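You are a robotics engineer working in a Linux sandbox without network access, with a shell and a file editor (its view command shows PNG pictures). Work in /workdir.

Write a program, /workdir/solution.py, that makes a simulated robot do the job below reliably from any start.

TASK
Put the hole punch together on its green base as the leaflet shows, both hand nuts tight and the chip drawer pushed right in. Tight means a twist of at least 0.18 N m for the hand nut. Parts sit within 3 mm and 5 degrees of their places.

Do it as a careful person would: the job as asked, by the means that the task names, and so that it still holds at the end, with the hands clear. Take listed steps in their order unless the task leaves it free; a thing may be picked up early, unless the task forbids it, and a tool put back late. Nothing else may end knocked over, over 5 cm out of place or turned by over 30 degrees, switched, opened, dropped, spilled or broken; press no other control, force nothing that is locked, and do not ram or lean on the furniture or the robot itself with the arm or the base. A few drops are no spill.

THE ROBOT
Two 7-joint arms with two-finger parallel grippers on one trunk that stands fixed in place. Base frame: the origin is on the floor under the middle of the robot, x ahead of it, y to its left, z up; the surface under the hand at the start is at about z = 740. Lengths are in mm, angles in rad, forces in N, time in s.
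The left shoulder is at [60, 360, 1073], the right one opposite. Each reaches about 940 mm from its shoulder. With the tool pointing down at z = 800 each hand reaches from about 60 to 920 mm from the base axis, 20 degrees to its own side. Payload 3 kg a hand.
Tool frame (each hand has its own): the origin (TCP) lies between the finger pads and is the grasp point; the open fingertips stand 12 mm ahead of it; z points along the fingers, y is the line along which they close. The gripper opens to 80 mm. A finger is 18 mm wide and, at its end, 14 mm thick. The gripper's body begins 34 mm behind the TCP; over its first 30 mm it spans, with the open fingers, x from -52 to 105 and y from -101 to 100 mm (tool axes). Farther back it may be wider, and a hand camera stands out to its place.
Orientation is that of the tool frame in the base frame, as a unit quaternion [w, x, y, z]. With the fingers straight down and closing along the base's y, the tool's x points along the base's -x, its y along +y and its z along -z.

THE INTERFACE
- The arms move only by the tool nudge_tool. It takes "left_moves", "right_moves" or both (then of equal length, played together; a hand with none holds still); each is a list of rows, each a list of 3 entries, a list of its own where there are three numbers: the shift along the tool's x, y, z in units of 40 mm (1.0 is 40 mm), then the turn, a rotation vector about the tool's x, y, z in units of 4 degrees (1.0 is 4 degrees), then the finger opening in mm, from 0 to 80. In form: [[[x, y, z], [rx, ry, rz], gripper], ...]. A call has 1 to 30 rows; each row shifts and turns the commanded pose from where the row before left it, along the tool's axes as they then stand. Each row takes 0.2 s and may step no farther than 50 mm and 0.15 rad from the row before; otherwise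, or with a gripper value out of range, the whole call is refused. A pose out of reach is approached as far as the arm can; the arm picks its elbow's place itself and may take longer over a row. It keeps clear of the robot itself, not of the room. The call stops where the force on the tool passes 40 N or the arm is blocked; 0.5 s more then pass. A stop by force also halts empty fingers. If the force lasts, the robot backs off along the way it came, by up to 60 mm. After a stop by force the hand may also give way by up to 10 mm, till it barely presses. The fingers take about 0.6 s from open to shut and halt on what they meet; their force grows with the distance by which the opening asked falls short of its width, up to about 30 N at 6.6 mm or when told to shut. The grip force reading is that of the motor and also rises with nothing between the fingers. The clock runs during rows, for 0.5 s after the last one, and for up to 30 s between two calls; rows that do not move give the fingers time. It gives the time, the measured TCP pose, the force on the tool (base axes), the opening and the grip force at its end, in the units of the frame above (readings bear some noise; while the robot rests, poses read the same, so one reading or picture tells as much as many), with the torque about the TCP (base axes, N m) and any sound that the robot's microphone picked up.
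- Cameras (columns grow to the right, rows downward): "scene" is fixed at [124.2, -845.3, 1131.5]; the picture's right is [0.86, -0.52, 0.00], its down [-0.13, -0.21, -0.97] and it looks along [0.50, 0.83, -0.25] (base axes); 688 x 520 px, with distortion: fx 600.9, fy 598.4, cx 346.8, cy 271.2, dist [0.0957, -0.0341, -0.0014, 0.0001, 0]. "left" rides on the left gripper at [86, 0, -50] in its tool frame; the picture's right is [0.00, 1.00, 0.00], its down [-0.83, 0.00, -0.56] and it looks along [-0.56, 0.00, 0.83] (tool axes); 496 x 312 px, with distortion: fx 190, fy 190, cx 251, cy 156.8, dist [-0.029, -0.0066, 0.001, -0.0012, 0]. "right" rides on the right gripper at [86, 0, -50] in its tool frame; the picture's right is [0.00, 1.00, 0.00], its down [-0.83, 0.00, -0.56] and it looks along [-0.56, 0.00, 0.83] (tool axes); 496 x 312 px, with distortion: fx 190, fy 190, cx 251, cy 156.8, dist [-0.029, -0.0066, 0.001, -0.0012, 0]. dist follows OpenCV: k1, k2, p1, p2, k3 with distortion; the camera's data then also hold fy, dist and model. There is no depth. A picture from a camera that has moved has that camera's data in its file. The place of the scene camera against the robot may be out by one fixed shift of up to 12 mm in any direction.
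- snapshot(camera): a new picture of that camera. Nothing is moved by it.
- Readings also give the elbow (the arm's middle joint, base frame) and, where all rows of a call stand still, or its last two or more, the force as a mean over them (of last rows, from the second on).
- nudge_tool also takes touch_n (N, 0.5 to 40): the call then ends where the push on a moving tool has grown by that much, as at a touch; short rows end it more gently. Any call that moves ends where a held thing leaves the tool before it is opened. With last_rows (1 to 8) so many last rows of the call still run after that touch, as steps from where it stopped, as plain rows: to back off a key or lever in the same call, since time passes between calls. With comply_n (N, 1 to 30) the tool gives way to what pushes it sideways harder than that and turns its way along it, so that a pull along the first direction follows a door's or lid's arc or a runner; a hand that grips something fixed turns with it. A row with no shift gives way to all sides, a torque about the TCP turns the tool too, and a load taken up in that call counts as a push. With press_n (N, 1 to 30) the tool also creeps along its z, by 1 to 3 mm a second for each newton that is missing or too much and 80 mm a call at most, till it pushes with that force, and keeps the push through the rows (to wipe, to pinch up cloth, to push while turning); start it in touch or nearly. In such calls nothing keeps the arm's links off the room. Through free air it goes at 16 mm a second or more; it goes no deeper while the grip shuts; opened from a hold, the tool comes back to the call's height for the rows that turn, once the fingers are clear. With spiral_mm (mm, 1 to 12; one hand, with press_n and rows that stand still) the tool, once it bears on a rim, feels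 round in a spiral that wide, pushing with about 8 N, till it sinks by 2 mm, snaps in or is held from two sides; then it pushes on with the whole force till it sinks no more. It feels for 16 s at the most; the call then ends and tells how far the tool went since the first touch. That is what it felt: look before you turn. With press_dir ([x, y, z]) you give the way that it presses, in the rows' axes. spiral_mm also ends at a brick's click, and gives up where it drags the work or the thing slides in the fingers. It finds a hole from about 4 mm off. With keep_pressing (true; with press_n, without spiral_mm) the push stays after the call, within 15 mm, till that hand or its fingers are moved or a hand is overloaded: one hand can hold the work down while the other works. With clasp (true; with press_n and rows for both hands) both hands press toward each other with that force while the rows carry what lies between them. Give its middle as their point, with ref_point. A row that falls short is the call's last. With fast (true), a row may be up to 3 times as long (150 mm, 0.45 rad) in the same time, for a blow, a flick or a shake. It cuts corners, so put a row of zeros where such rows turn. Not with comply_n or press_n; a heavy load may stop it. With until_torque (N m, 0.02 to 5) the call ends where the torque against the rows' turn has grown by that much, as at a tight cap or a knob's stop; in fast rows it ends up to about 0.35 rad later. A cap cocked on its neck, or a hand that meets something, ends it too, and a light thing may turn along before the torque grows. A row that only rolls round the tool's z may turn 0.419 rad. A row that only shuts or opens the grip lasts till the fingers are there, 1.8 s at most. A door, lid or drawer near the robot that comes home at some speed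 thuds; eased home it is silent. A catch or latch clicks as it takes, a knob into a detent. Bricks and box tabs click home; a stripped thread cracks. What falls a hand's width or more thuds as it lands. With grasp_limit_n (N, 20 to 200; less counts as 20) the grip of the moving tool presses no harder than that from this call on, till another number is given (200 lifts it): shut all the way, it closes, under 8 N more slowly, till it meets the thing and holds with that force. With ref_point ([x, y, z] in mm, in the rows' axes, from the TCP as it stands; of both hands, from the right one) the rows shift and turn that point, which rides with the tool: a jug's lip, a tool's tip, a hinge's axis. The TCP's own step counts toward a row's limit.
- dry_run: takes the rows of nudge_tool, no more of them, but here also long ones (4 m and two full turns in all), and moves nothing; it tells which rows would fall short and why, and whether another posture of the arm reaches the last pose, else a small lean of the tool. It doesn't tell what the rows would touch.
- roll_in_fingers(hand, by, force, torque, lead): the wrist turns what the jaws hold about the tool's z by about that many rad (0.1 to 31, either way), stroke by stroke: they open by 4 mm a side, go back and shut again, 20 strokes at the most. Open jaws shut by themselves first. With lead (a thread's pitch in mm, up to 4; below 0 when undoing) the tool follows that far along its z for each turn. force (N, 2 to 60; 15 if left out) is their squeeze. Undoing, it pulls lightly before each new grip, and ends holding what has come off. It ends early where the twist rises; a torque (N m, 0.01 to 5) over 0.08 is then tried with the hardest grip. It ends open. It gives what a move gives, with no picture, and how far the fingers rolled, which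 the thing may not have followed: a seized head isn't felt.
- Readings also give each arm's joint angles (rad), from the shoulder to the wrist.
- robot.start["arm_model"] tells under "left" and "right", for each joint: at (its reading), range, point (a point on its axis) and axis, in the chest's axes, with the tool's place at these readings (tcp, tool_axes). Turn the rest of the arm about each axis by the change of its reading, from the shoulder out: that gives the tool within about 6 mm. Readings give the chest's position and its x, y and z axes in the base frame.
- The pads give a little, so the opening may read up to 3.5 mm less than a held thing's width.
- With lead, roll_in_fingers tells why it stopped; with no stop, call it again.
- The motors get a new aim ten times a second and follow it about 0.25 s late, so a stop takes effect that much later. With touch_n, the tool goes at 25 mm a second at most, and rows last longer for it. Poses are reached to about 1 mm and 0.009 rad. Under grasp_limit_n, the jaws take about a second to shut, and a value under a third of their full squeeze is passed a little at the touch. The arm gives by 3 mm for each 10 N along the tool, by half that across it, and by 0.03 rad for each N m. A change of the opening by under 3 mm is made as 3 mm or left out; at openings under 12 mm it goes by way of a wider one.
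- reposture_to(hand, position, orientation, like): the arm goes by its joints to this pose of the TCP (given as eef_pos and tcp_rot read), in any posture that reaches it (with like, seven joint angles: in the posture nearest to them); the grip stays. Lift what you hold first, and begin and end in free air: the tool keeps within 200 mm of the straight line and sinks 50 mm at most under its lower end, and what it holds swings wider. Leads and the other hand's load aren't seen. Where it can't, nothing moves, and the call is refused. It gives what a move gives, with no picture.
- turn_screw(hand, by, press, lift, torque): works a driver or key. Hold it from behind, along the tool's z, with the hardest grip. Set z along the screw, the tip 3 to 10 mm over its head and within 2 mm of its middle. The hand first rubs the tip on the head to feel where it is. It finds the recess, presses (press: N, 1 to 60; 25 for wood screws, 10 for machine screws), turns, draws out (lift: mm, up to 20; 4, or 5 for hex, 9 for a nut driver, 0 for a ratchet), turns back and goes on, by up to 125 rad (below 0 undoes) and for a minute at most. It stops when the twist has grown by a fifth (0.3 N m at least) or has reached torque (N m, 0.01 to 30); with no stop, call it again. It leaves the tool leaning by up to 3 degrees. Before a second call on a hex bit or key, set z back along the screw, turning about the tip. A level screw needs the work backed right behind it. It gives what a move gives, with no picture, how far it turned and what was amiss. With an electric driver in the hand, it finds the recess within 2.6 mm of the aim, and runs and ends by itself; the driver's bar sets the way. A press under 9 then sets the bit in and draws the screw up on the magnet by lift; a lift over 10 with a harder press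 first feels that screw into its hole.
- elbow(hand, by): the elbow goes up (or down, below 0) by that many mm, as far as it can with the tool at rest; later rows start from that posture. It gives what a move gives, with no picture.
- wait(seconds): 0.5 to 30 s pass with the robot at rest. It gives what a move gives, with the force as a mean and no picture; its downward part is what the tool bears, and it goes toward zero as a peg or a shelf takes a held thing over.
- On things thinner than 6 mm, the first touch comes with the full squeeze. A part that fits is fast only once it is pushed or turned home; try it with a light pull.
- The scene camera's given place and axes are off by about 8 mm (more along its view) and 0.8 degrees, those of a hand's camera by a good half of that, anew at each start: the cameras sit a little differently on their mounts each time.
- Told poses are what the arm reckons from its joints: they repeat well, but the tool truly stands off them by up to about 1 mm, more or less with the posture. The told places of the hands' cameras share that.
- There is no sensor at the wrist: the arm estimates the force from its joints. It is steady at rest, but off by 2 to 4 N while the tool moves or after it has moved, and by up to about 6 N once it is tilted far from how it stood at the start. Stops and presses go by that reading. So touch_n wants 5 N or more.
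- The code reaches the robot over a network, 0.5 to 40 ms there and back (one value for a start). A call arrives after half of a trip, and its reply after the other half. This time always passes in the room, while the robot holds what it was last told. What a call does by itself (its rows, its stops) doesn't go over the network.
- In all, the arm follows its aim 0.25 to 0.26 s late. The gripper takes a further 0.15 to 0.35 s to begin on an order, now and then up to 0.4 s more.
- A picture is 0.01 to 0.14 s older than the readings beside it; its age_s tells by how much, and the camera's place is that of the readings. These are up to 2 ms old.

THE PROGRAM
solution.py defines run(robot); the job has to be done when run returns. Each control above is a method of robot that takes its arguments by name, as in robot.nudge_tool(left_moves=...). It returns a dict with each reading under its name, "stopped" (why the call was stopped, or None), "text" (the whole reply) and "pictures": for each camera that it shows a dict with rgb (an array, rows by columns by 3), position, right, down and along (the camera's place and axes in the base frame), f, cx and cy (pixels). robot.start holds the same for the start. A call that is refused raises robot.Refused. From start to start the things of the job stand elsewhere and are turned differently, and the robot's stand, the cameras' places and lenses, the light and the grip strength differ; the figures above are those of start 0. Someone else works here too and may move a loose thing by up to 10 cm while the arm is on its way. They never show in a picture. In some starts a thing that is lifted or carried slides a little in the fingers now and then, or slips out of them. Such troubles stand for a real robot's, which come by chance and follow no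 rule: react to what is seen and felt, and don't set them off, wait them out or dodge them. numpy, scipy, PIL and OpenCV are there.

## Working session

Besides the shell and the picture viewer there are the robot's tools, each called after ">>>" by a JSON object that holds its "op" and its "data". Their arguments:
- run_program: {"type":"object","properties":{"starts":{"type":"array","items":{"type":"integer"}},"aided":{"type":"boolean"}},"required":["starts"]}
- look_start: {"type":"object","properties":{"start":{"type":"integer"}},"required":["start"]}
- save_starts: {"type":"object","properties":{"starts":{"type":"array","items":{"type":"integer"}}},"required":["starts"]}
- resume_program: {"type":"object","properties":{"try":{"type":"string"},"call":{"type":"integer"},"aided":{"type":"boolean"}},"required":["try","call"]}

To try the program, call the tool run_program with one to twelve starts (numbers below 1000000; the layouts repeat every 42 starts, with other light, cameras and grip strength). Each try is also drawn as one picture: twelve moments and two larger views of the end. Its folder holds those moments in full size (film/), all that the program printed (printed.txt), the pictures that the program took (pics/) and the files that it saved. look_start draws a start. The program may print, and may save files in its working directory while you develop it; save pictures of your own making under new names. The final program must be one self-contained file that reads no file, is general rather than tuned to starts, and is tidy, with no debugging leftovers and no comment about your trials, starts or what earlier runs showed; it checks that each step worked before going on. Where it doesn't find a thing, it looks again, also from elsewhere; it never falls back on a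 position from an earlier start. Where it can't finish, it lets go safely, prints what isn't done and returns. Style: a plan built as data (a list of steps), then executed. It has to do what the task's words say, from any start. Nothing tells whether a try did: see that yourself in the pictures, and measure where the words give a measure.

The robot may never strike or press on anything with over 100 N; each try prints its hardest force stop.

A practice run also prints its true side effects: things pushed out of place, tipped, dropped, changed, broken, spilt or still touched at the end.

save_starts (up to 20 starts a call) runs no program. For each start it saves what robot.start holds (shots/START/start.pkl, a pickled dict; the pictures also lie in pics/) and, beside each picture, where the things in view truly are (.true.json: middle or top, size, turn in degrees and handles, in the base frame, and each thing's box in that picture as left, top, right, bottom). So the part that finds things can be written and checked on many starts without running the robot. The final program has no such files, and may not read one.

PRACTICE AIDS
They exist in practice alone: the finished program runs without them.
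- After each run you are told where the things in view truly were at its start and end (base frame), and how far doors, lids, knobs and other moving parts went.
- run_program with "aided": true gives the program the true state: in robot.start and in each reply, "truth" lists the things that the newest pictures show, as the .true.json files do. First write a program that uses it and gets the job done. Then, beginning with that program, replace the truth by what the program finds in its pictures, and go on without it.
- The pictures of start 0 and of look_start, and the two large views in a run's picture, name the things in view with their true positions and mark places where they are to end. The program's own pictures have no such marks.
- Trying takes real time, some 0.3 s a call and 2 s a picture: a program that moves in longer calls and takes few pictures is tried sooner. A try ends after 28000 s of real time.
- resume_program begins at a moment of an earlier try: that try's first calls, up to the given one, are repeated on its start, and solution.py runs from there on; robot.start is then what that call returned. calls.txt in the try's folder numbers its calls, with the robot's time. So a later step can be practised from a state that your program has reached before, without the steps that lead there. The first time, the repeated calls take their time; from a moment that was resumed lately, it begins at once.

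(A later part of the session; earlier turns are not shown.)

>>> {"op": "run_program", "data": {"starts": [4224,4225,4226,4227,4228,4229,4230,4231,4232,4233,4234,4235], "aided": true}}

```text
start 4224: the program ran to its end; ended at 48 s after 32 calls; force stops 0; side effects: none; picture: runs/023_start4224/film.png
truly, at the start (base frame, mm): die plate middle [573.0, 326.0, 751.0], turned -5.0 degrees; guide block middle [616.0, 433.0, 782.0], turned 23.0 degrees; brass spacer middle [514.0, -111.0, 758.0], turned -90.0 degrees; brass spacer middle [558.0, -111.0, 758.0], turned -90.0 degrees; return spring middle [379.0, 59.0, 753.0], turned 57.0 degrees; punch pin middle [630.0, 24.0, 745.0], turned -75.0 degrees; return spring middle [793.0, -255.0, 753.0], turned -12.0 degrees; punch pin middle [660.0, 91.0, 745.0], turned -155.0 degrees; return spring middle [685.0, 98.0, 753.0], turned 171.0 degrees; punch pin middle [548.0, 262.0, 764.0], turned 131.0 degrees; return spring middle [727.0, 123.0, 753.0], turned 103.0 degrees; punch pin middle [341.0, -11.0, 745.0], turned 76.0 degrees; press bar middle [453.0, 172.0, 759.0], turned 94.0 degrees; chip drawer middle [449.0, -226.0, 748.0], turned 23.0 degrees; hand nut middle [566.0, -167.0, 748.0], turned -97.0 degrees; hand nut middle [746.0, 61.0, 748.0], turned -122.0 degrees
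truly, at the end (base frame, mm): die plate middle [573.0, 326.0, 751.0], turned -5.0 degrees; guide block middle [616.0, 433.0, 782.0], turned 23.0 degrees; brass spacer middle [514.0, -111.0, 758.0], turned -90.0 degrees; brass spacer middle [558.0, -111.0, 758.0], turned -90.0 degrees; return spring middle [379.0, 59.0, 753.0], turned 57.0 degrees; return spring middle [793.0, -255.0, 753.0], turned -12.0 degrees; punch pin middle [660.0, 91.0, 745.0], turned -155.0 degrees; return spring middle [685.0, 98.0, 753.0], turned 171.0 degrees; punch pin middle [548.0, 262.0, 764.0], turned 131.0 degrees; return spring middle [727.0, 123.0, 753.0], turned 103.0 degrees; punch pin middle [341.0, -11.0, 745.0], turned 76.0 degrees; press bar middle [453.0, 172.0, 759.0], turned 94.0 degrees; chip drawer middle [449.0, -226.0, 748.0], turned 23.0 degrees; hand nut middle [566.0, -167.0, 748.0], turned -97.0 degrees; hand nut middle [746.0, 61.0, 748.0], turned -122.0 degrees; slat rest middle [576.0, 364.0, 744.0], turned -5.0 degrees
real 32 s, in calls 32 s

start 4225: the program ran to its end; ended at 49 s after 32 calls; force stops 0; side effects: none; picture: runs/023_start4225/film.png
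truly, at the start (base frame, mm): die plate middle [518.0, 102.0, 751.0], turned 10.0 degrees; guide block middle [725.0, 245.0, 779.0], turned -37.0 degrees; brass spacer middle [564.0, -311.0, 758.0], turned -90.0 degrees; brass spacer middle [608.0, -311.0, 758.0], turned -90.0 degrees; return spring middle [441.0, -130.0, 753.0], turned 34.0 degrees; punch pin middle [782.0, -410.0, 745.0], turned 165.0 degrees; return spring middle [772.0, -195.0, 753.0], turned 163.0 degrees; punch pin middle [478.0, -65.0, 745.0], turned 48.0 degrees; return spring middle [861.0, -337.0, 753.0], turned 147.0 degrees; punch pin middle [675.0, 89.0, 745.0], turned -130.0 degrees; return spring middle [527.0, -237.0, 746.0], turned 89.0 degrees; punch pin middle [506.0, 22.0, 745.0], turned 107.0 degrees; press bar middle [735.0, -68.0, 759.0], turned 90.0 degrees; chip drawer middle [637.0, -488.0, 748.0], turned -4.0 degrees; hand nut middle [568.0, -358.0, 748.0], turned 70.0 degrees; hand nut middle [729.0, -294.0, 752.0], turned -95.0 degrees
truly, at the end (base frame, mm): die plate middle [518.0, 102.0, 751.0], turned 10.0 degrees; guide block middle [725.0, 245.0, 779.0], turned -37.0 degrees; brass spacer middle [564.0, -311.0, 758.0], turned -90.0 degrees; brass spacer middle [608.0, -311.0, 758.0], turned -90.0 degrees; return spring middle [441.0, -130.0, 753.0], turned 34.0 degrees; punch pin middle [782.0, -410.0, 745.0], turned 165.0 degrees; return spring middle [772.0, -195.0, 753.0], turned 163.0 degrees; punch pin middle [478.0, -65.0, 745.0], turned 48.0 degrees; return spring middle [861.0, -337.0, 753.0], turned 147.0 degrees; punch pin middle [675.0, 89.0, 745.0], turned -130.0 degrees; return spring middle [527.0, -237.0, 746.0], turned 89.0 degrees; punch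 pin middle [506.0, 22.0, 745.0], turned 107.0 degrees; press bar middle [735.0, -68.0, 759.0], turned 90.0 degrees; chip drawer middle [637.0, -488.0, 748.0], turned -4.0 degrees; hand nut middle [568.0, -358.0, 748.0], turned 70.0 degrees; hand nut middle [729.0, -294.0, 752.0], turned -95.0 degrees
real 34 s, in calls 34 s

start 4226: the program ran to its end; ended at 49 s after 32 calls; force stops 0; side effects: none; picture: runs/023_start4226/film.png
truly, at the start (base frame, mm): die plate middle [574.0, 218.0, 751.0], turned 24.0 degrees; guide block middle [486.0, 267.0, 783.0], turned -168.0 degrees; brass spacer middle [514.0, -261.0, 758.0], turned -90.0 degrees; brass spacer middle [558.0, -261.0, 758.0], turned -90.0 degrees; return spring middle [702.0, -370.0, 753.0], turned -152.0 degrees; punch pin middle [507.0, 61.0, 745.0], turned 172.0 degrees; return spring middle [727.0, -47.0, 753.0], turned -42.0 degrees; punch pin middle [430.0, -241.0, 745.0], turned 18.0 degrees; return spring middle [399.0, -165.0, 753.0], turned -66.0 degrees; punch pin middle [673.0, -104.0, 745.0], turned -52.0 degrees; return spring middle [497.0, -362.0, 753.0], turned -15.0 degrees; punch pin middle [726.0, -189.0, 745.0], turned -22.0 degrees; press bar middle [663.0, 15.0, 759.0], turned -88.0 degrees; chip drawer middle [603.0, -365.0, 748.0], turned 2.0 degrees; hand nut middle [602.0, -261.0, 756.0], turned -90.0 degrees; hand nut middle [793.0, -271.0, 748.0], turned 70.0 degrees
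truly, at the end (base frame, mm): die plate middle [574.0, 218.0, 751.0], turned 24.0 degrees; guide block middle [486.0, 267.0, 783.0], turned -168.0 degrees; brass spacer middle [514.0, -261.0, 758.0], turned -90.0 degrees; brass spacer middle [558.0, -261.0, 758.0], turned -90.0 degrees; return spring middle [702.0, -370.0, 753.0], turned -152.0 degrees; punch pin middle [507.0, 61.0, 745.0], turned 172.0 degrees; return spring middle [727.0, -47.0, 753.0], turned -42.0 degrees; punch pin middle [430.0, -241.0, 745.0], turned 18.0 degrees; return spring middle [399.0, -165.0, 753.0], turned -66.0 degrees; punch pin middle [673.0, -104.0, 745.0], turned -52.0 degrees; return spring middle [497.0, -362.0, 753.0], turned -15.0 degrees; punch pin middle [726.0, -189.0, 745.0], turned -22.0 degrees; press bar middle [663.0, 15.0, 759.0], turned -88.0 degrees; chip drawer middle [603.0, -365.0, 748.0], turned 2.0 degrees; hand nut middle [602.0, -261.0, 756.0], turned -90.0 degrees; hand nut middle [793.0, -271.0, 748.0], turned 70.0 degrees
real 34 s, in calls 34 s

start 4227: the program ran to its end; ended at 49 s after 32 calls; force stops 0; side effects: none; picture: runs/023_start4227/film.png
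truly, at the start (base frame, mm): die plate middle [589.0, 257.0, 751.0], turned 0.0 degrees; guide block middle [593.0, 383.0, 780.0], turned 158.0 degrees; brass spacer middle [514.0, -161.0, 758.0], turned -90.0 degrees; brass spacer middle [558.0, -161.0, 758.0], turned -90.0 degrees; return spring middle [671.0, 2.0, 753.0], turned -80.0 degrees; punch pin middle [387.0, 51.0, 745.0], turned -134.0 degrees; return spring middle [666.0, -36.0, 753.0], turned -126.0 degrees; punch pin middle [529.0, 162.0, 745.0], turned -172.0 degrees; return spring middle [587.0, -214.0, 753.0], turned 105.0 degrees; punch pin middle [707.0, -170.0, 745.0], turned -171.0 degrees; return spring middle [488.0, 6.0, 753.0], turned -61.0 degrees; punch pin middle [445.0, 121.0, 745.0], turned -69.0 degrees; press bar middle [676.0, 117.0, 759.0], turned -80.0 degrees; chip drawer middle [486.0, -316.0, 748.0], turned -148.0 degrees; hand nut middle [602.0, -161.0, 756.0], turned -90.0 degrees; hand nut middle [637.0, -284.0, 748.0], turned -109.0 degrees
truly, at the end (base frame, mm): die plate middle [589.0, 257.0, 751.0], turned 0.0 degrees; guide block middle [593.0, 383.0, 780.0], turned 158.0 degrees; brass spacer middle [514.0, -161.0, 758.0], turned -90.0 degrees; brass spacer middle [558.0, -161.0, 758.0], turned -90.0 degrees; return spring middle [671.0, 2.0, 753.0], turned -80.0 degrees; punch pin middle [387.0, 51.0, 745.0], turned -134.0 degrees; return spring middle [666.0, -36.0, 753.0], turned -126.0 degrees; punch pin middle [529.0, 162.0, 745.0], turned -172.0 degrees; return spring middle [587.0, -214.0, 753.0], turned 105.0 degrees; punch pin middle [707.0, -170.0, 745.0], turned -171.0 degrees; return spring middle [488.0, 6.0, 753.0], turned -61.0 degrees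; punch pin middle [445.0, 121.0, 745.0], turned -69.0 degrees; press bar middle [676.0, 117.0, 759.0], turned -80.0 degrees; chip drawer middle [486.0, -316.0, 748.0], turned -148.0 degrees; hand nut middle [602.0, -161.0, 756.0], turned -90.0 degrees; hand nut middle [637.0, -284.0, 748.0], turned -109.0 degrees
real 35 s, in calls 34 s

start 4228: the program ran to its end; ended at 48 s after 32 calls; force stops 0; side effects: none; picture: runs/023_start4228/film.png
truly, at the start (base frame, mm): die plate middle [574.0, 252.0, 751.0], turned 1.0 degrees; guide block middle [521.0, 333.0, 783.0], turned 7.0 degrees; brass spacer middle [562.0, -220.0, 758.0], turned -89.0 degrees; brass spacer middle [606.0, -219.0, 758.0], turned -89.0 degrees; return spring middle [666.0, -72.0, 753.0], turned 11.0 degrees; punch pin middle [467.0, -220.0, 745.0], turned 8.0 degrees; return spring middle [528.0, 20.0, 753.0], turned 64.0 degrees; punch pin middle [514.0, -34.0, 745.0], turned -143.0 degrees; return spring middle [422.0, 0.0, 753.0], turned -64.0 degrees; punch pin middle [548.0, -87.0, 745.0], turned 91.0 degrees; return spring middle [573.0, 45.0, 753.0], turned 111.0 degrees; punch pin middle [705.0, -39.0, 745.0], turned -88.0 degrees; press bar middle [736.0, 180.0, 759.0], turned -115.0 degrees; chip drawer middle [609.0, -372.0, 748.0], turned -73.0 degrees; hand nut middle [650.0, -218.0, 756.0], turned -89.0 degrees; hand nut middle [738.0, -293.0, 748.0], turned 163.0 degrees
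truly, at the end (base frame, mm): die plate middle [574.0, 252.0, 751.0], turned 1.0 degrees; guide block middle [521.0, 333.0, 783.0], turned 7.0 degrees; brass spacer middle [562.0, -220.0, 758.0], turned -89.0 degrees; brass spacer middle [606.0, -219.0, 758.0], turned -89.0 degrees; return spring middle [666.0, -72.0, 753.0], turned 11.0 degrees; punch pin middle [467.0, -220.0, 745.0], turned 8.0 degrees; return spring middle [528.0, 20.0, 753.0], turned 64.0 degrees; punch pin middle [514.0, -34.0, 745.0], turned -143.0 degrees; return spring middle [422.0, 0.0, 753.0], turned -64.0 degrees; punch pin middle [548.0, -87.0, 745.0], turned 91.0 degrees; return spring middle [573.0, 45.0, 753.0], turned 111.0 degrees; punch pin middle [705.0, -39.0, 745.0], turned -88.0 degrees; press bar middle [736.0, 180.0, 759.0], turned -115.0 degrees; chip drawer middle [609.0, -372.0, 748.0], turned -73.0 degrees; hand nut middle [650.0, -218.0, 756.0], turned -89.0 degrees; hand nut middle [738.0, -293.0, 748.0], turned 163.0 degrees
real 35 s, in calls 34 s

start 4229: the program ran to its end; ended at 50 s after 32 calls; force stops 0; side effects: none; picture: runs/023_start4229/film.png
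truly, at the start (base frame, mm): die plate middle [403.0, 125.0, 751.0], turned -31.0 degrees; guide block middle [451.0, 252.0, 779.0], turned -19.0 degrees; brass spacer middle [566.0, -298.0, 758.0], turned -86.0 degrees; brass spacer middle [610.0, -295.0, 758.0], turned -86.0 degrees; return spring middle [499.0, -75.0, 753.0], turned -60.0 degrees; punch pin middle [643.0, -169.0, 745.0], turned 81.0 degrees; return spring middle [586.0, -403.0, 753.0], turned -43.0 degrees; punch pin middle [653.0, -382.0, 745.0], turned 7.0 degrees; return spring middle [476.0, -220.0, 753.0], turned 93.0 degrees; punch pin middle [606.0, 80.0, 745.0], turned -108.0 degrees; return spring middle [384.0, -40.0, 753.0], turned 58.0 degrees; punch pin middle [436.0, -64.0, 745.0], turned -89.0 degrees; press bar middle [667.0, -36.0, 759.0], turned -98.0 degrees; chip drawer middle [453.0, -444.0, 748.0], turned 72.0 degrees; hand nut middle [654.0, -292.0, 756.0], turned -86.0 degrees; hand nut middle [716.0, -292.0, 756.0], turned 28.0 degrees
truly, at the end (base frame, mm): die plate middle [403.0, 125.0, 751.0], turned -31.0 degrees; guide block middle [451.0, 252.0, 779.0], turned -19.0 degrees; brass spacer middle [566.0, -298.0, 758.0], turned -86.0 degrees; brass spacer middle [610.0, -295.0, 758.0], turned -86.0 degrees; return spring middle [499.0, -75.0, 753.0], turned -60.0 degrees; punch pin middle [643.0, -169.0, 745.0], turned 81.0 degrees; return spring middle [586.0, -403.0, 753.0], turned -43.0 degrees; punch pin middle [653.0, -382.0, 745.0], turned 7.0 degrees; return spring middle [476.0, -220.0, 753.0], turned 93.0 degrees; punch pin middle [606.0, 80.0, 745.0], turned -108.0 degrees; return spring middle [384.0, -40.0, 753.0], turned 58.0 degrees; punch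 pin middle [436.0, -64.0, 745.0], turned -89.0 degrees; press bar middle [667.0, -36.0, 759.0], turned -98.0 degrees; chip drawer middle [453.0, -444.0, 748.0], turned 72.0 degrees; hand nut middle [654.0, -292.0, 756.0], turned -86.0 degrees; hand nut middle [716.0, -292.0, 756.0], turned 28.0 degrees
real 35 s, in calls 35 s

start 4230: the program ran to its end; ended at 49 s after 32 calls; force stops 0; side effects: none; picture: runs/023_start4230/film.png
truly, at the start (base frame, mm): die plate middle [641.0, 243.0, 751.0], turned -9.0 degrees; guide block middle [652.0, 318.0, 783.0], turned -9.0 degrees; brass spacer middle [514.0, -211.0, 758.0], turned -90.0 degrees; brass spacer middle [558.0, -211.0, 758.0], turned -90.0 degrees; return spring middle [656.0, -362.0, 753.0], turned 162.0 degrees; punch pin middle [440.0, -189.0, 745.0], turned -27.0 degrees; return spring middle [431.0, -6.0, 753.0], turned 157.0 degrees; punch pin middle [506.0, 169.0, 745.0], turned 20.0 degrees; return spring middle [543.0, -147.0, 761.0], turned 139.0 degrees; punch pin middle [713.0, -337.0, 745.0], turned 110.0 degrees; return spring middle [647.0, -61.0, 753.0], turned -23.0 degrees; punch pin middle [403.0, 49.0, 745.0], turned -116.0 degrees; press bar middle [678.0, 52.0, 759.0], turned -117.0 degrees; chip drawer middle [542.0, -318.0, 748.0], turned 99.0 degrees; hand nut middle [602.0, -211.0, 756.0], turned -90.0 degrees; hand nut middle [637.0, -281.0, 748.0], turned 65.0 degrees
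truly, at the end (base frame, mm): die plate middle [641.0, 243.0, 751.0], turned -9.0 degrees; guide block middle [652.0, 318.0, 783.0], turned -9.0 degrees; brass spacer middle [514.0, -211.0, 758.0], turned -90.0 degrees; brass spacer middle [558.0, -211.0, 758.0], turned -90.0 degrees; return spring middle [656.0, -362.0, 753.0], turned 162.0 degrees; punch pin middle [440.0, -189.0, 745.0], turned -27.0 degrees; return spring middle [431.0, -6.0, 753.0], turned 157.0 degrees; punch pin middle [506.0, 169.0, 745.0], turned 20.0 degrees; return spring middle [543.0, -147.0, 761.0], turned 139.0 degrees; punch pin middle [713.0, -337.0, 745.0], turned 110.0 degrees; return spring middle [647.0, -61.0, 753.0], turned -23.0 degrees; punch pin middle [403.0, 49.0, 745.0], turned -116.0 degrees; press bar middle [678.0, 52.0, 759.0], turned -117.0 degrees; chip drawer middle [542.0, -318.0, 748.0], turned 99.0 degrees; hand nut middle [602.0, -211.0, 756.0], turned -90.0 degrees; hand nut middle [637.0, -281.0, 748.0], turned 65.0 degrees
real 36 s, in calls 35 s

start 4231: the program ran to its end; ended at 51 s after 32 calls; force stops 0; side effects: none; picture: runs/023_start4231/film.png
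truly, at the start (base frame, mm): die plate middle [573.0, 108.0, 751.0], turned 11.0 degrees; guide block middle [576.0, 278.0, 775.0], turned -178.0 degrees; brass spacer middle [514.0, -311.0, 758.0], turned -90.0 degrees; brass spacer middle [558.0, -311.0, 758.0], turned -90.0 degrees; return spring middle [471.0, -10.0, 753.0], turned 36.0 degrees; punch pin middle [713.0, -163.0, 745.0], turned -9.0 degrees; return spring middle [419.0, -82.0, 753.0], turned 92.0 degrees; punch pin middle [400.0, -203.0, 745.0], turned 35.0 degrees; return spring middle [705.0, -271.0, 753.0], turned -154.0 degrees; punch pin middle [703.0, 81.0, 745.0], turned 134.0 degrees; return spring middle [484.0, -95.0, 753.0], turned 35.0 degrees; punch pin middle [665.0, -147.0, 745.0], turned -42.0 degrees; press bar middle [662.0, -48.0, 759.0], turned -85.0 degrees; chip drawer middle [368.0, -383.0, 748.0], turned 15.0 degrees; hand nut middle [670.0, -421.0, 748.0], turned -32.0 degrees; hand nut middle [702.0, -334.0, 748.0], turned -107.0 degrees
truly, at the end (base frame, mm): die plate middle [573.0, 108.0, 751.0], turned 11.0 degrees; guide block middle [576.0, 278.0, 775.0], turned -178.0 degrees; brass spacer middle [514.0, -311.0, 758.0], turned -90.0 degrees; brass spacer middle [558.0, -311.0, 758.0], turned -90.0 degrees; return spring middle [471.0, -10.0, 753.0], turned 36.0 degrees; punch pin middle [713.0, -163.0, 745.0], turned -9.0 degrees; return spring middle [419.0, -82.0, 753.0], turned 92.0 degrees; punch pin middle [400.0, -203.0, 745.0], turned 35.0 degrees; return spring middle [705.0, -271.0, 753.0], turned -154.0 degrees; punch pin middle [703.0, 81.0, 745.0], turned 134.0 degrees; return spring middle [484.0, -95.0, 753.0], turned 35.0 degrees; punch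 pin middle [665.0, -147.0, 745.0], turned -42.0 degrees; press bar middle [662.0, -48.0, 759.0], turned -85.0 degrees; chip drawer middle [368.0, -383.0, 748.0], turned 15.0 degrees; hand nut middle [670.0, -421.0, 748.0], turned -32.0 degrees; hand nut middle [702.0, -334.0, 748.0], turned -107.0 degrees
real 34 s, in calls 33 s

start 4232: the program ran to its end; ended at 48 s after 32 calls; force stops 0; side effects: none; picture: runs/023_start4232/film.png
truly, at the start (base frame, mm): die plate middle [548.0, 341.0, 751.0], turned 15.0 degrees; guide block middle [600.0, 442.0, 782.0], turned -163.0 degrees; brass spacer middle [514.0, -91.0, 758.0], turned -89.0 degrees; brass spacer middle [558.0, -91.0, 758.0], turned -89.0 degrees; return spring middle [464.0, 69.0, 753.0], turned 122.0 degrees; punch pin middle [741.0, -162.0, 745.0], turned -27.0 degrees; return spring middle [702.0, 119.0, 753.0], turned 80.0 degrees; punch pin middle [482.0, 270.0, 745.0], turned 74.0 degrees; return spring middle [523.0, -33.0, 761.0], turned -151.0 degrees; punch pin middle [370.0, 107.0, 745.0], turned 110.0 degrees; return spring middle [426.0, 73.0, 753.0], turned 11.0 degrees; punch pin middle [720.0, -31.0, 745.0], turned 166.0 degrees; press bar middle [700.0, 215.0, 759.0], turned -96.0 degrees; chip drawer middle [400.0, -275.0, 748.0], turned 76.0 degrees; hand nut middle [611.0, -210.0, 748.0], turned -8.0 degrees; hand nut middle [731.0, -101.0, 748.0], turned 89.0 degrees
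truly, at the end (base frame, mm): die plate middle [548.0, 341.0, 751.0], turned 15.0 degrees; guide block middle [600.0, 442.0, 782.0], turned -163.0 degrees; brass spacer middle [514.0, -91.0, 758.0], turned -89.0 degrees; brass spacer middle [558.0, -91.0, 758.0], turned -89.0 degrees; return spring middle [464.0, 69.0, 753.0], turned 122.0 degrees; punch pin middle [741.0, -162.0, 745.0], turned -27.0 degrees; return spring middle [702.0, 119.0, 753.0], turned 80.0 degrees; punch pin middle [482.0, 270.0, 745.0], turned 74.0 degrees; return spring middle [523.0, -33.0, 761.0], turned -151.0 degrees; punch pin middle [370.0, 107.0, 745.0], turned 110.0 degrees; return spring middle [426.0, 73.0, 753.0], turned 11.0 degrees; punch pin middle [720.0, -31.0, 745.0], turned 166.0 degrees; press bar middle [700.0, 215.0, 759.0], turned -96.0 degrees; chip drawer middle [400.0, -275.0, 748.0], turned 76.0 degrees; hand nut middle [611.0, -210.0, 748.0], turned -8.0 degrees; hand nut middle [731.0, -101.0, 748.0], turned 89.0 degrees
real 33 s, in calls 32 s

start 4233: the program ran to its end; ended at 50 s after 32 calls; force stops 0; side effects: none; picture: runs/023_start4233/film.png
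truly, at the start (base frame, mm): die plate middle [580.0, 175.0, 751.0], turned 2.0 degrees; guide block middle [479.0, 282.0, 779.0], turned -153.0 degrees; brass spacer middle [496.0, -280.0, 758.0], turned -88.0 degrees; brass spacer middle [540.0, -279.0, 758.0], turned -88.0 degrees; return spring middle [509.0, -104.0, 753.0], turned -92.0 degrees; punch pin middle [463.0, -352.0, 745.0], turned -96.0 degrees; return spring middle [672.0, -91.0, 753.0], turned -147.0 degrees; punch pin middle [725.0, -386.0, 745.0], turned 172.0 degrees; return spring middle [481.0, -5.0, 753.0], turned 44.0 degrees; punch pin middle [641.0, -133.0, 745.0], turned 90.0 degrees; return spring middle [457.0, -237.0, 746.0], turned 93.0 degrees; punch pin middle [454.0, 47.0, 745.0], turned 50.0 degrees; press bar middle [685.0, 29.0, 759.0], turned -110.0 degrees; chip drawer middle [503.0, -464.0, 748.0], turned 69.0 degrees; hand nut middle [589.0, -306.0, 754.0], turned -167.0 degrees; hand nut middle [732.0, -266.0, 748.0], turned -15.0 degrees
truly, at the end (base frame, mm): die plate middle [580.0, 175.0, 751.0], turned 2.0 degrees; guide block middle [479.0, 282.0, 779.0], turned -153.0 degrees; brass spacer middle [496.0, -280.0, 758.0], turned -88.0 degrees; brass spacer middle [540.0, -279.0, 758.0], turned -88.0 degrees; return spring middle [509.0, -104.0, 753.0], turned -92.0 degrees; punch pin middle [463.0, -352.0, 745.0], turned -96.0 degrees; return spring middle [672.0, -91.0, 753.0], turned -147.0 degrees; punch pin middle [725.0, -386.0, 745.0], turned 172.0 degrees; return spring middle [481.0, -5.0, 753.0], turned 44.0 degrees; punch pin middle [641.0, -133.0, 745.0], turned 90.0 degrees; return spring middle [457.0, -237.0, 746.0], turned 93.0 degrees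; punch pin middle [454.0, 47.0, 745.0], turned 50.0 degrees; press bar middle [685.0, 29.0, 759.0], turned -110.0 degrees; chip drawer middle [503.0, -464.0, 748.0], turned 69.0 degrees; hand nut middle [589.0, -306.0, 754.0], turned -167.0 degrees; hand nut middle [732.0, -266.0, 748.0], turned -15.0 degrees
real 35 s, in calls 34 s

start 4234: the program ran to its end; ended at 49 s after 32 calls; force stops 0; side effects: none; picture: runs/023_start4234/film.png
truly, at the start (base frame, mm): die plate middle [582.0, 230.0, 751.0], turned -3.0 degrees; guide block middle [546.0, 359.0, 780.0], turned -169.0 degrees; brass spacer middle [475.0, -203.0, 758.0], turned -89.0 degrees; brass spacer middle [519.0, -202.0, 758.0], turned -89.0 degrees; return spring middle [691.0, 90.0, 753.0], turned 130.0 degrees; punch pin middle [552.0, 167.0, 745.0], turned 85.0 degrees; return spring middle [477.0, 57.0, 753.0], turned 149.0 degrees; punch pin middle [663.0, -118.0, 745.0], turned 179.0 degrees; return spring middle [729.0, -250.0, 753.0], turned -180.0 degrees; punch pin middle [702.0, -140.0, 745.0], turned 36.0 degrees; return spring middle [643.0, -114.0, 746.0], turned 98.0 degrees; punch pin middle [542.0, -262.0, 745.0], turned -73.0 degrees; press bar middle [722.0, -7.0, 759.0], turned -67.0 degrees; chip drawer middle [599.0, -380.0, 748.0], turned -165.0 degrees; hand nut middle [563.0, -201.0, 756.0], turned -89.0 degrees; hand nut middle [610.0, -200.0, 756.0], turned -89.0 degrees
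truly, at the end (base frame, mm): die plate middle [582.0, 230.0, 751.0], turned -3.0 degrees; guide block middle [546.0, 359.0, 780.0], turned -169.0 degrees; brass spacer middle [475.0, -203.0, 758.0], turned -89.0 degrees; brass spacer middle [519.0, -202.0, 758.0], turned -89.0 degrees; return spring middle [691.0, 90.0, 753.0], turned 130.0 degrees; punch pin middle [552.0, 167.0, 745.0], turned 85.0 degrees; return spring middle [477.0, 57.0, 753.0], turned 149.0 degrees; punch pin middle [663.0, -118.0, 745.0], turned 179.0 degrees; return spring middle [729.0, -250.0, 753.0], turned -180.0 degrees; punch pin middle [702.0, -140.0, 745.0], turned 36.0 degrees; return spring middle [643.0, -114.0, 746.0], turned 98.0 degrees; punch pin middle [542.0, -262.0, 745.0], turned -73.0 degrees; press bar middle [722.0, -7.0, 759.0], turned -67.0 degrees; chip drawer middle [599.0, -380.0, 748.0], turned -165.0 degrees; hand nut middle [563.0, -201.0, 756.0], turned -89.0 degrees; hand nut middle [610.0, -200.0, 756.0], turned -89.0 degrees
real 34 s, in calls 34 s

start 4235: the program ran to its end; ended at 51 s after 32 calls; force stops 0; side effects: none; picture: runs/023_start4235/film.png
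truly, at the start (base frame, mm): die plate middle [523.0, 136.0, 751.0], turned -14.0 degrees; guide block middle [740.0, 213.0, 775.0], turned -2.0 degrees; brass spacer middle [564.0, -311.0, 758.0], turned -90.0 degrees; brass spacer middle [608.0, -311.0, 758.0], turned -90.0 degrees; return spring middle [750.0, -225.0, 753.0], turned -146.0 degrees; punch pin middle [733.0, 83.0, 745.0], turned 17.0 degrees; return spring middle [750.0, -167.0, 753.0], turned -62.0 degrees; punch pin middle [643.0, -383.0, 745.0], turned 1.0 degrees; return spring middle [552.0, 60.0, 753.0], turned -16.0 degrees; punch pin middle [447.0, -69.0, 745.0], turned -50.0 degrees; return spring middle [505.0, -367.0, 753.0], turned -53.0 degrees; punch pin middle [491.0, 25.0, 745.0], turned -9.0 degrees; press bar middle [727.0, -59.0, 759.0], turned -92.0 degrees; chip drawer middle [541.0, -472.0, 748.0], turned -170.0 degrees; hand nut middle [739.0, -416.0, 748.0], turned 104.0 degrees; hand nut middle [765.0, -324.0, 748.0], turned 157.0 degrees
truly, at the end (base frame, mm): die plate middle [523.0, 136.0, 751.0], turned -14.0 degrees; guide block middle [740.0, 213.0, 775.0], turned -2.0 degrees; brass spacer middle [564.0, -311.0, 758.0], turned -90.0 degrees; brass spacer middle [608.0, -311.0, 758.0], turned -90.0 degrees; return spring middle [750.0, -225.0, 753.0], turned -146.0 degrees; punch pin middle [733.0, 83.0, 745.0], turned 17.0 degrees; return spring middle [750.0, -167.0, 753.0], turned -62.0 degrees; punch pin middle [643.0, -383.0, 745.0], turned 1.0 degrees; return spring middle [552.0, 60.0, 753.0], turned -16.0 degrees; punch pin middle [447.0, -69.0, 745.0], turned -50.0 degrees; return spring middle [505.0, -367.0, 753.0], turned -53.0 degrees; punch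 pin middle [491.0, 25.0, 745.0], turned -9.0 degrees; press bar middle [727.0, -59.0, 759.0], turned -92.0 degrees; chip drawer middle [541.0, -472.0, 748.0], turned -170.0 degrees; hand nut middle [739.0, -416.0, 748.0], turned 104.0 degrees; hand nut middle [765.0, -324.0, 748.0], turned 157.0 degrees
real 33 s, in calls 33 s
```

>>> {"op": "run_program", "data": {"starts": [4236,4237,4238,4239,4240,4241], "aided": true}}

```text
start 4236: the program ran to its end; ended at 50 s after 32 calls; force stops 0; side effects: none; picture: runs/024_start4236/film.png
truly, at the start (base frame, mm): die plate middle [577.0, 232.0, 751.0], turned -6.0 degrees; guide block middle [690.0, 345.0, 775.0], turned 160.0 degrees; brass spacer middle [644.0, -196.0, 758.0], turned -95.0 degrees; brass spacer middle [688.0, -199.0, 758.0], turned -95.0 degrees; return spring middle [548.0, 140.0, 753.0], turned -175.0 degrees; punch pin middle [528.0, -210.0, 745.0], turned 147.0 degrees; return spring middle [601.0, -46.0, 753.0], turned -6.0 degrees; punch pin middle [585.0, -92.0, 745.0], turned 128.0 degrees; return spring middle [805.0, 36.0, 753.0], turned 21.0 degrees; punch pin middle [663.0, -231.0, 749.0], turned 46.0 degrees; return spring middle [622.0, 136.0, 753.0], turned -48.0 degrees; punch pin middle [708.0, -141.0, 753.0], turned 66.0 degrees; press bar middle [547.0, 43.0, 759.0], turned 110.0 degrees; chip drawer middle [681.0, -364.0, 748.0], turned 32.0 degrees; hand nut middle [732.0, -203.0, 756.0], turned -95.0 degrees; hand nut middle [803.0, -217.0, 754.0], turned -15.0 degrees
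truly, at the end (base frame, mm): die plate middle [577.0, 232.0, 751.0], turned -6.0 degrees; guide block middle [690.0, 345.0, 775.0], turned 160.0 degrees; brass spacer middle [644.0, -196.0, 758.0], turned -95.0 degrees; brass spacer middle [688.0, -199.0, 758.0], turned -95.0 degrees; return spring middle [548.0, 140.0, 753.0], turned -175.0 degrees; punch pin middle [528.0, -210.0, 745.0], turned 147.0 degrees; return spring middle [601.0, -46.0, 753.0], turned -6.0 degrees; punch pin middle [585.0, -92.0, 745.0], turned 128.0 degrees; return spring middle [805.0, 36.0, 753.0], turned 21.0 degrees; punch pin middle [663.0, -231.0, 749.0], turned 46.0 degrees; return spring middle [622.0, 136.0, 753.0], turned -48.0 degrees; punch pin middle [708.0, -141.0, 753.0], turned 66.0 degrees; press bar middle [547.0, 43.0, 759.0], turned 110.0 degrees; chip drawer middle [681.0, -364.0, 748.0], turned 32.0 degrees; hand nut middle [732.0, -203.0, 756.0], turned -95.0 degrees; hand nut middle [803.0, -217.0, 754.0], turned -15.0 degrees
real 31 s, in calls 31 s

start 4237: the program ran to its end; ended at 50 s after 32 calls; force stops 0; side effects: none; picture: runs/024_start4237/film.png
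truly, at the start (base frame, mm): die plate middle [611.0, 209.0, 751.0], turned -2.0 degrees; guide block middle [647.0, 333.0, 781.0], turned 11.0 degrees; brass spacer middle [500.0, -190.0, 758.0], turned -90.0 degrees; brass spacer middle [544.0, -190.0, 758.0], turned -90.0 degrees; return spring middle [672.0, -374.0, 753.0], turned -108.0 degrees; punch pin middle [394.0, -142.0, 745.0], turned -112.0 degrees; return spring middle [555.0, -441.0, 753.0], turned -144.0 degrees; punch pin middle [705.0, -188.0, 745.0], turned 148.0 degrees; return spring middle [735.0, -88.0, 753.0], turned 13.0 degrees; punch pin middle [570.0, -339.0, 745.0], turned -86.0 degrees; return spring middle [443.0, 5.0, 753.0], turned -75.0 degrees; punch pin middle [496.0, 120.0, 745.0], turned -155.0 degrees; press bar middle [680.0, 12.0, 759.0], turned 98.0 degrees; chip drawer middle [411.0, -312.0, 748.0], turned 23.0 degrees; hand nut middle [588.0, -190.0, 756.0], turned -90.0 degrees; hand nut middle [635.0, -190.0, 756.0], turned -90.0 degrees
truly, at the end (base frame, mm): die plate middle [611.0, 209.0, 751.0], turned -2.0 degrees; guide block middle [647.0, 333.0, 781.0], turned 11.0 degrees; brass spacer middle [500.0, -190.0, 758.0], turned -90.0 degrees; brass spacer middle [544.0, -190.0, 758.0], turned -90.0 degrees; return spring middle [672.0, -374.0, 753.0], turned -108.0 degrees; punch pin middle [394.0, -142.0, 745.0], turned -112.0 degrees; return spring middle [555.0, -441.0, 753.0], turned -144.0 degrees; punch pin middle [705.0, -188.0, 745.0], turned 148.0 degrees; return spring middle [735.0, -88.0, 753.0], turned 13.0 degrees; punch pin middle [570.0, -339.0, 745.0], turned -86.0 degrees; return spring middle [443.0, 5.0, 753.0], turned -75.0 degrees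; punch pin middle [496.0, 120.0, 745.0], turned -155.0 degrees; press bar middle [680.0, 12.0, 759.0], turned 98.0 degrees; chip drawer middle [411.0, -312.0, 748.0], turned 23.0 degrees; hand nut middle [588.0, -190.0, 756.0], turned -90.0 degrees; hand nut middle [635.0, -190.0, 756.0], turned -90.0 degrees
real 31 s, in calls 31 s

start 4238: the program ran to its end; ended at 50 s after 32 calls; force stops 0; side effects: none; picture: runs/024_start4238/film.png
truly, at the start (base frame, mm): die plate middle [533.0, 315.0, 751.0], turned 28.0 degrees; guide block middle [497.0, 382.0, 783.0], turned 28.0 degrees; brass spacer middle [492.0, -175.0, 758.0], turned -87.0 degrees; brass spacer middle [536.0, -172.0, 758.0], turned -87.0 degrees; return spring middle [720.0, 115.0, 753.0], turned 70.0 degrees; punch pin middle [648.0, 185.0, 745.0], turned 65.0 degrees; return spring middle [537.0, -373.0, 753.0], turned 67.0 degrees; punch pin middle [470.0, 190.0, 745.0], turned 61.0 degrees; return spring middle [652.0, 49.0, 753.0], turned 168.0 degrees; punch pin middle [597.0, -25.0, 745.0], turned 69.0 degrees; return spring middle [482.0, -237.0, 753.0], turned 139.0 degrees; punch pin middle [723.0, -224.0, 745.0], turned 36.0 degrees; press bar middle [427.0, 87.0, 759.0], turned 142.0 degrees; chip drawer middle [579.0, -265.0, 748.0], turned 0.0 degrees; hand nut middle [654.0, -161.0, 753.0], turned -37.0 degrees; hand nut middle [709.0, 19.0, 748.0], turned 125.0 degrees
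truly, at the end (base frame, mm): die plate middle [533.0, 315.0, 751.0], turned 28.0 degrees; guide block middle [497.0, 382.0, 783.0], turned 28.0 degrees; brass spacer middle [492.0, -175.0, 758.0], turned -87.0 degrees; brass spacer middle [536.0, -172.0, 758.0], turned -87.0 degrees; return spring middle [720.0, 115.0, 753.0], turned 70.0 degrees; punch pin middle [648.0, 185.0, 745.0], turned 65.0 degrees; return spring middle [537.0, -373.0, 753.0], turned 67.0 degrees; punch pin middle [470.0, 190.0, 745.0], turned 61.0 degrees; return spring middle [652.0, 49.0, 753.0], turned 168.0 degrees; punch pin middle [597.0, -25.0, 745.0], turned 69.0 degrees; return spring middle [482.0, -237.0, 753.0], turned 139.0 degrees; punch pin middle [723.0, -224.0, 745.0], turned 36.0 degrees; press bar middle [427.0, 87.0, 759.0], turned 142.0 degrees; chip drawer middle [579.0, -265.0, 748.0], turned 0.0 degrees; hand nut middle [654.0, -161.0, 753.0], turned -37.0 degrees; hand nut middle [709.0, 19.0, 748.0], turned 125.0 degrees
real 31 s, in calls 31 s

start 4239: the program ran to its end; ended at 48 s after 32 calls; force stops 0; side effects: none; picture: runs/024_start4239/film.png
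truly, at the start (base frame, mm): die plate middle [584.0, 305.0, 751.0], turned -15.0 degrees; guide block middle [604.0, 378.0, 783.0], turned -15.0 degrees; brass spacer middle [514.0, -161.0, 758.0], turned -90.0 degrees; brass spacer middle [558.0, -161.0, 758.0], turned -90.0 degrees; return spring middle [712.0, 33.0, 753.0], turned 91.0 degrees; punch pin middle [733.0, -207.0, 745.0], turned -98.0 degrees; return spring middle [740.0, -157.0, 753.0], turned 51.0 degrees; punch pin middle [639.0, -4.0, 745.0], turned 16.0 degrees; return spring middle [452.0, 28.0, 753.0], turned -164.0 degrees; punch pin middle [450.0, -208.0, 745.0], turned -47.0 degrees; return spring middle [671.0, 218.0, 753.0], turned 140.0 degrees; punch pin middle [646.0, 22.0, 745.0], turned 15.0 degrees; press bar middle [671.0, 124.0, 759.0], turned -89.0 degrees; chip drawer middle [603.0, -314.0, 748.0], turned -23.0 degrees; hand nut middle [621.0, -111.0, 756.0], turned 170.0 degrees; hand nut middle [695.0, -61.0, 748.0], turned -116.0 degrees
truly, at the end (base frame, mm): die plate middle [584.0, 305.0, 751.0], turned -15.0 degrees; guide block middle [604.0, 378.0, 783.0], turned -15.0 degrees; brass spacer middle [514.0, -161.0, 758.0], turned -90.0 degrees; brass spacer middle [558.0, -161.0, 758.0], turned -90.0 degrees; return spring middle [712.0, 33.0, 753.0], turned 91.0 degrees; punch pin middle [733.0, -207.0, 745.0], turned -98.0 degrees; return spring middle [740.0, -157.0, 753.0], turned 51.0 degrees; punch pin middle [639.0, -4.0, 745.0], turned 16.0 degrees; return spring middle [452.0, 28.0, 753.0], turned -164.0 degrees; punch pin middle [450.0, -208.0, 745.0], turned -47.0 degrees; return spring middle [671.0, 218.0, 753.0], turned 140.0 degrees; punch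 pin middle [646.0, 22.0, 745.0], turned 15.0 degrees; press bar middle [671.0, 124.0, 759.0], turned -89.0 degrees; chip drawer middle [603.0, -314.0, 748.0], turned -23.0 degrees; hand nut middle [621.0, -111.0, 756.0], turned 170.0 degrees; hand nut middle [695.0, -61.0, 748.0], turned -116.0 degrees
real 31 s, in calls 30 s

start 4240: the program ran to its end; ended at 50 s after 32 calls; force stops 0; side effects: none; picture: runs/024_start4240/film.png
truly, at the start (base frame, mm): die plate middle [737.0, 249.0, 751.0], turned -16.0 degrees; guide block middle [630.0, 416.0, 775.0], turned -2.0 degrees; brass spacer middle [614.0, -161.0, 758.0], turned -90.0 degrees; brass spacer middle [658.0, -161.0, 758.0], turned -90.0 degrees; return spring middle [506.0, 1.0, 753.0], turned 132.0 degrees; punch pin middle [596.0, 107.0, 745.0], turned -167.0 degrees; return spring middle [844.0, -22.0, 753.0], turned -23.0 degrees; punch pin middle [586.0, 262.0, 745.0], turned 144.0 degrees; return spring middle [475.0, -41.0, 753.0], turned 152.0 degrees; punch pin middle [679.0, -206.0, 749.0], turned 156.0 degrees; return spring middle [596.0, -228.0, 753.0], turned -20.0 degrees; punch pin middle [486.0, -193.0, 745.0], turned 146.0 degrees; press bar middle [789.0, 82.0, 759.0], turned 126.0 degrees; chip drawer middle [797.0, -266.0, 748.0], turned -16.0 degrees; hand nut middle [702.0, -161.0, 756.0], turned -90.0 degrees; hand nut middle [834.0, -167.0, 748.0], turned -79.0 degrees
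truly, at the end (base frame, mm): die plate middle [737.0, 249.0, 751.0], turned -16.0 degrees; guide block middle [630.0, 416.0, 775.0], turned -2.0 degrees; brass spacer middle [614.0, -161.0, 758.0], turned -90.0 degrees; brass spacer middle [658.0, -161.0, 758.0], turned -90.0 degrees; return spring middle [506.0, 1.0, 753.0], turned 132.0 degrees; punch pin middle [596.0, 107.0, 745.0], turned -167.0 degrees; return spring middle [844.0, -22.0, 753.0], turned -23.0 degrees; punch pin middle [586.0, 262.0, 745.0], turned 144.0 degrees; return spring middle [475.0, -41.0, 753.0], turned 152.0 degrees; punch pin middle [679.0, -206.0, 749.0], turned 156.0 degrees; return spring middle [596.0, -228.0, 753.0], turned -20.0 degrees; punch pin middle [486.0, -193.0, 745.0], turned 146.0 degrees; press bar middle [789.0, 82.0, 759.0], turned 126.0 degrees; chip drawer middle [797.0, -266.0, 748.0], turned -16.0 degrees; hand nut middle [702.0, -161.0, 756.0], turned -90.0 degrees; hand nut middle [834.0, -167.0, 748.0], turned -79.0 degrees
real 31 s, in calls 30 s

start 4241: the program ran to its end; ended at 51 s after 32 calls; force stops 0; side effects: none; picture: runs/024_start4241/film.png
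truly, at the start (base frame, mm): die plate middle [616.0, 257.0, 751.0], turned 7.0 degrees; guide block middle [552.0, 380.0, 780.0], turned 158.0 degrees; brass spacer middle [613.0, -142.0, 758.0], turned -96.0 degrees; brass spacer middle [656.0, -146.0, 758.0], turned -96.0 degrees; return spring middle [557.0, -74.0, 753.0], turned -125.0 degrees; punch pin middle [757.0, -400.0, 745.0], turned 171.0 degrees; return spring middle [731.0, 26.0, 753.0], turned 61.0 degrees; punch pin middle [576.0, 125.0, 745.0], turned -162.0 degrees; return spring middle [517.0, 125.0, 753.0], turned 98.0 degrees; punch pin middle [814.0, -11.0, 745.0], turned 26.0 degrees; return spring middle [587.0, 182.0, 753.0], turned 158.0 degrees; punch pin middle [733.0, 151.0, 745.0], turned 6.0 degrees; press bar middle [782.0, 113.0, 759.0], turned -94.0 degrees; chip drawer middle [635.0, -247.0, 748.0], turned -2.0 degrees; hand nut middle [700.0, -151.0, 756.0], turned -96.0 degrees; hand nut middle [821.0, -74.0, 748.0], turned -179.0 degrees
truly, at the end (base frame, mm): die plate middle [616.0, 257.0, 751.0], turned 7.0 degrees; guide block middle [552.0, 380.0, 780.0], turned 158.0 degrees; brass spacer middle [613.0, -142.0, 758.0], turned -96.0 degrees; brass spacer middle [656.0, -146.0, 758.0], turned -96.0 degrees; return spring middle [557.0, -74.0, 753.0], turned -125.0 degrees; punch pin middle [757.0, -400.0, 745.0], turned 171.0 degrees; return spring middle [731.0, 26.0, 753.0], turned 61.0 degrees; punch pin middle [576.0, 125.0, 745.0], turned -162.0 degrees; return spring middle [517.0, 125.0, 753.0], turned 98.0 degrees; punch pin middle [814.0, -11.0, 745.0], turned 26.0 degrees; return spring middle [587.0, 182.0, 753.0], turned 158.0 degrees; punch pin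 middle [733.0, 151.0, 745.0], turned 6.0 degrees; press bar middle [782.0, 113.0, 759.0], turned -94.0 degrees; chip drawer middle [635.0, -247.0, 748.0], turned -2.0 degrees; hand nut middle [700.0, -151.0, 756.0], turned -96.0 degrees; hand nut middle [821.0, -74.0, 748.0], turned -179.0 degrees
real 33 s, in calls 32 s
```

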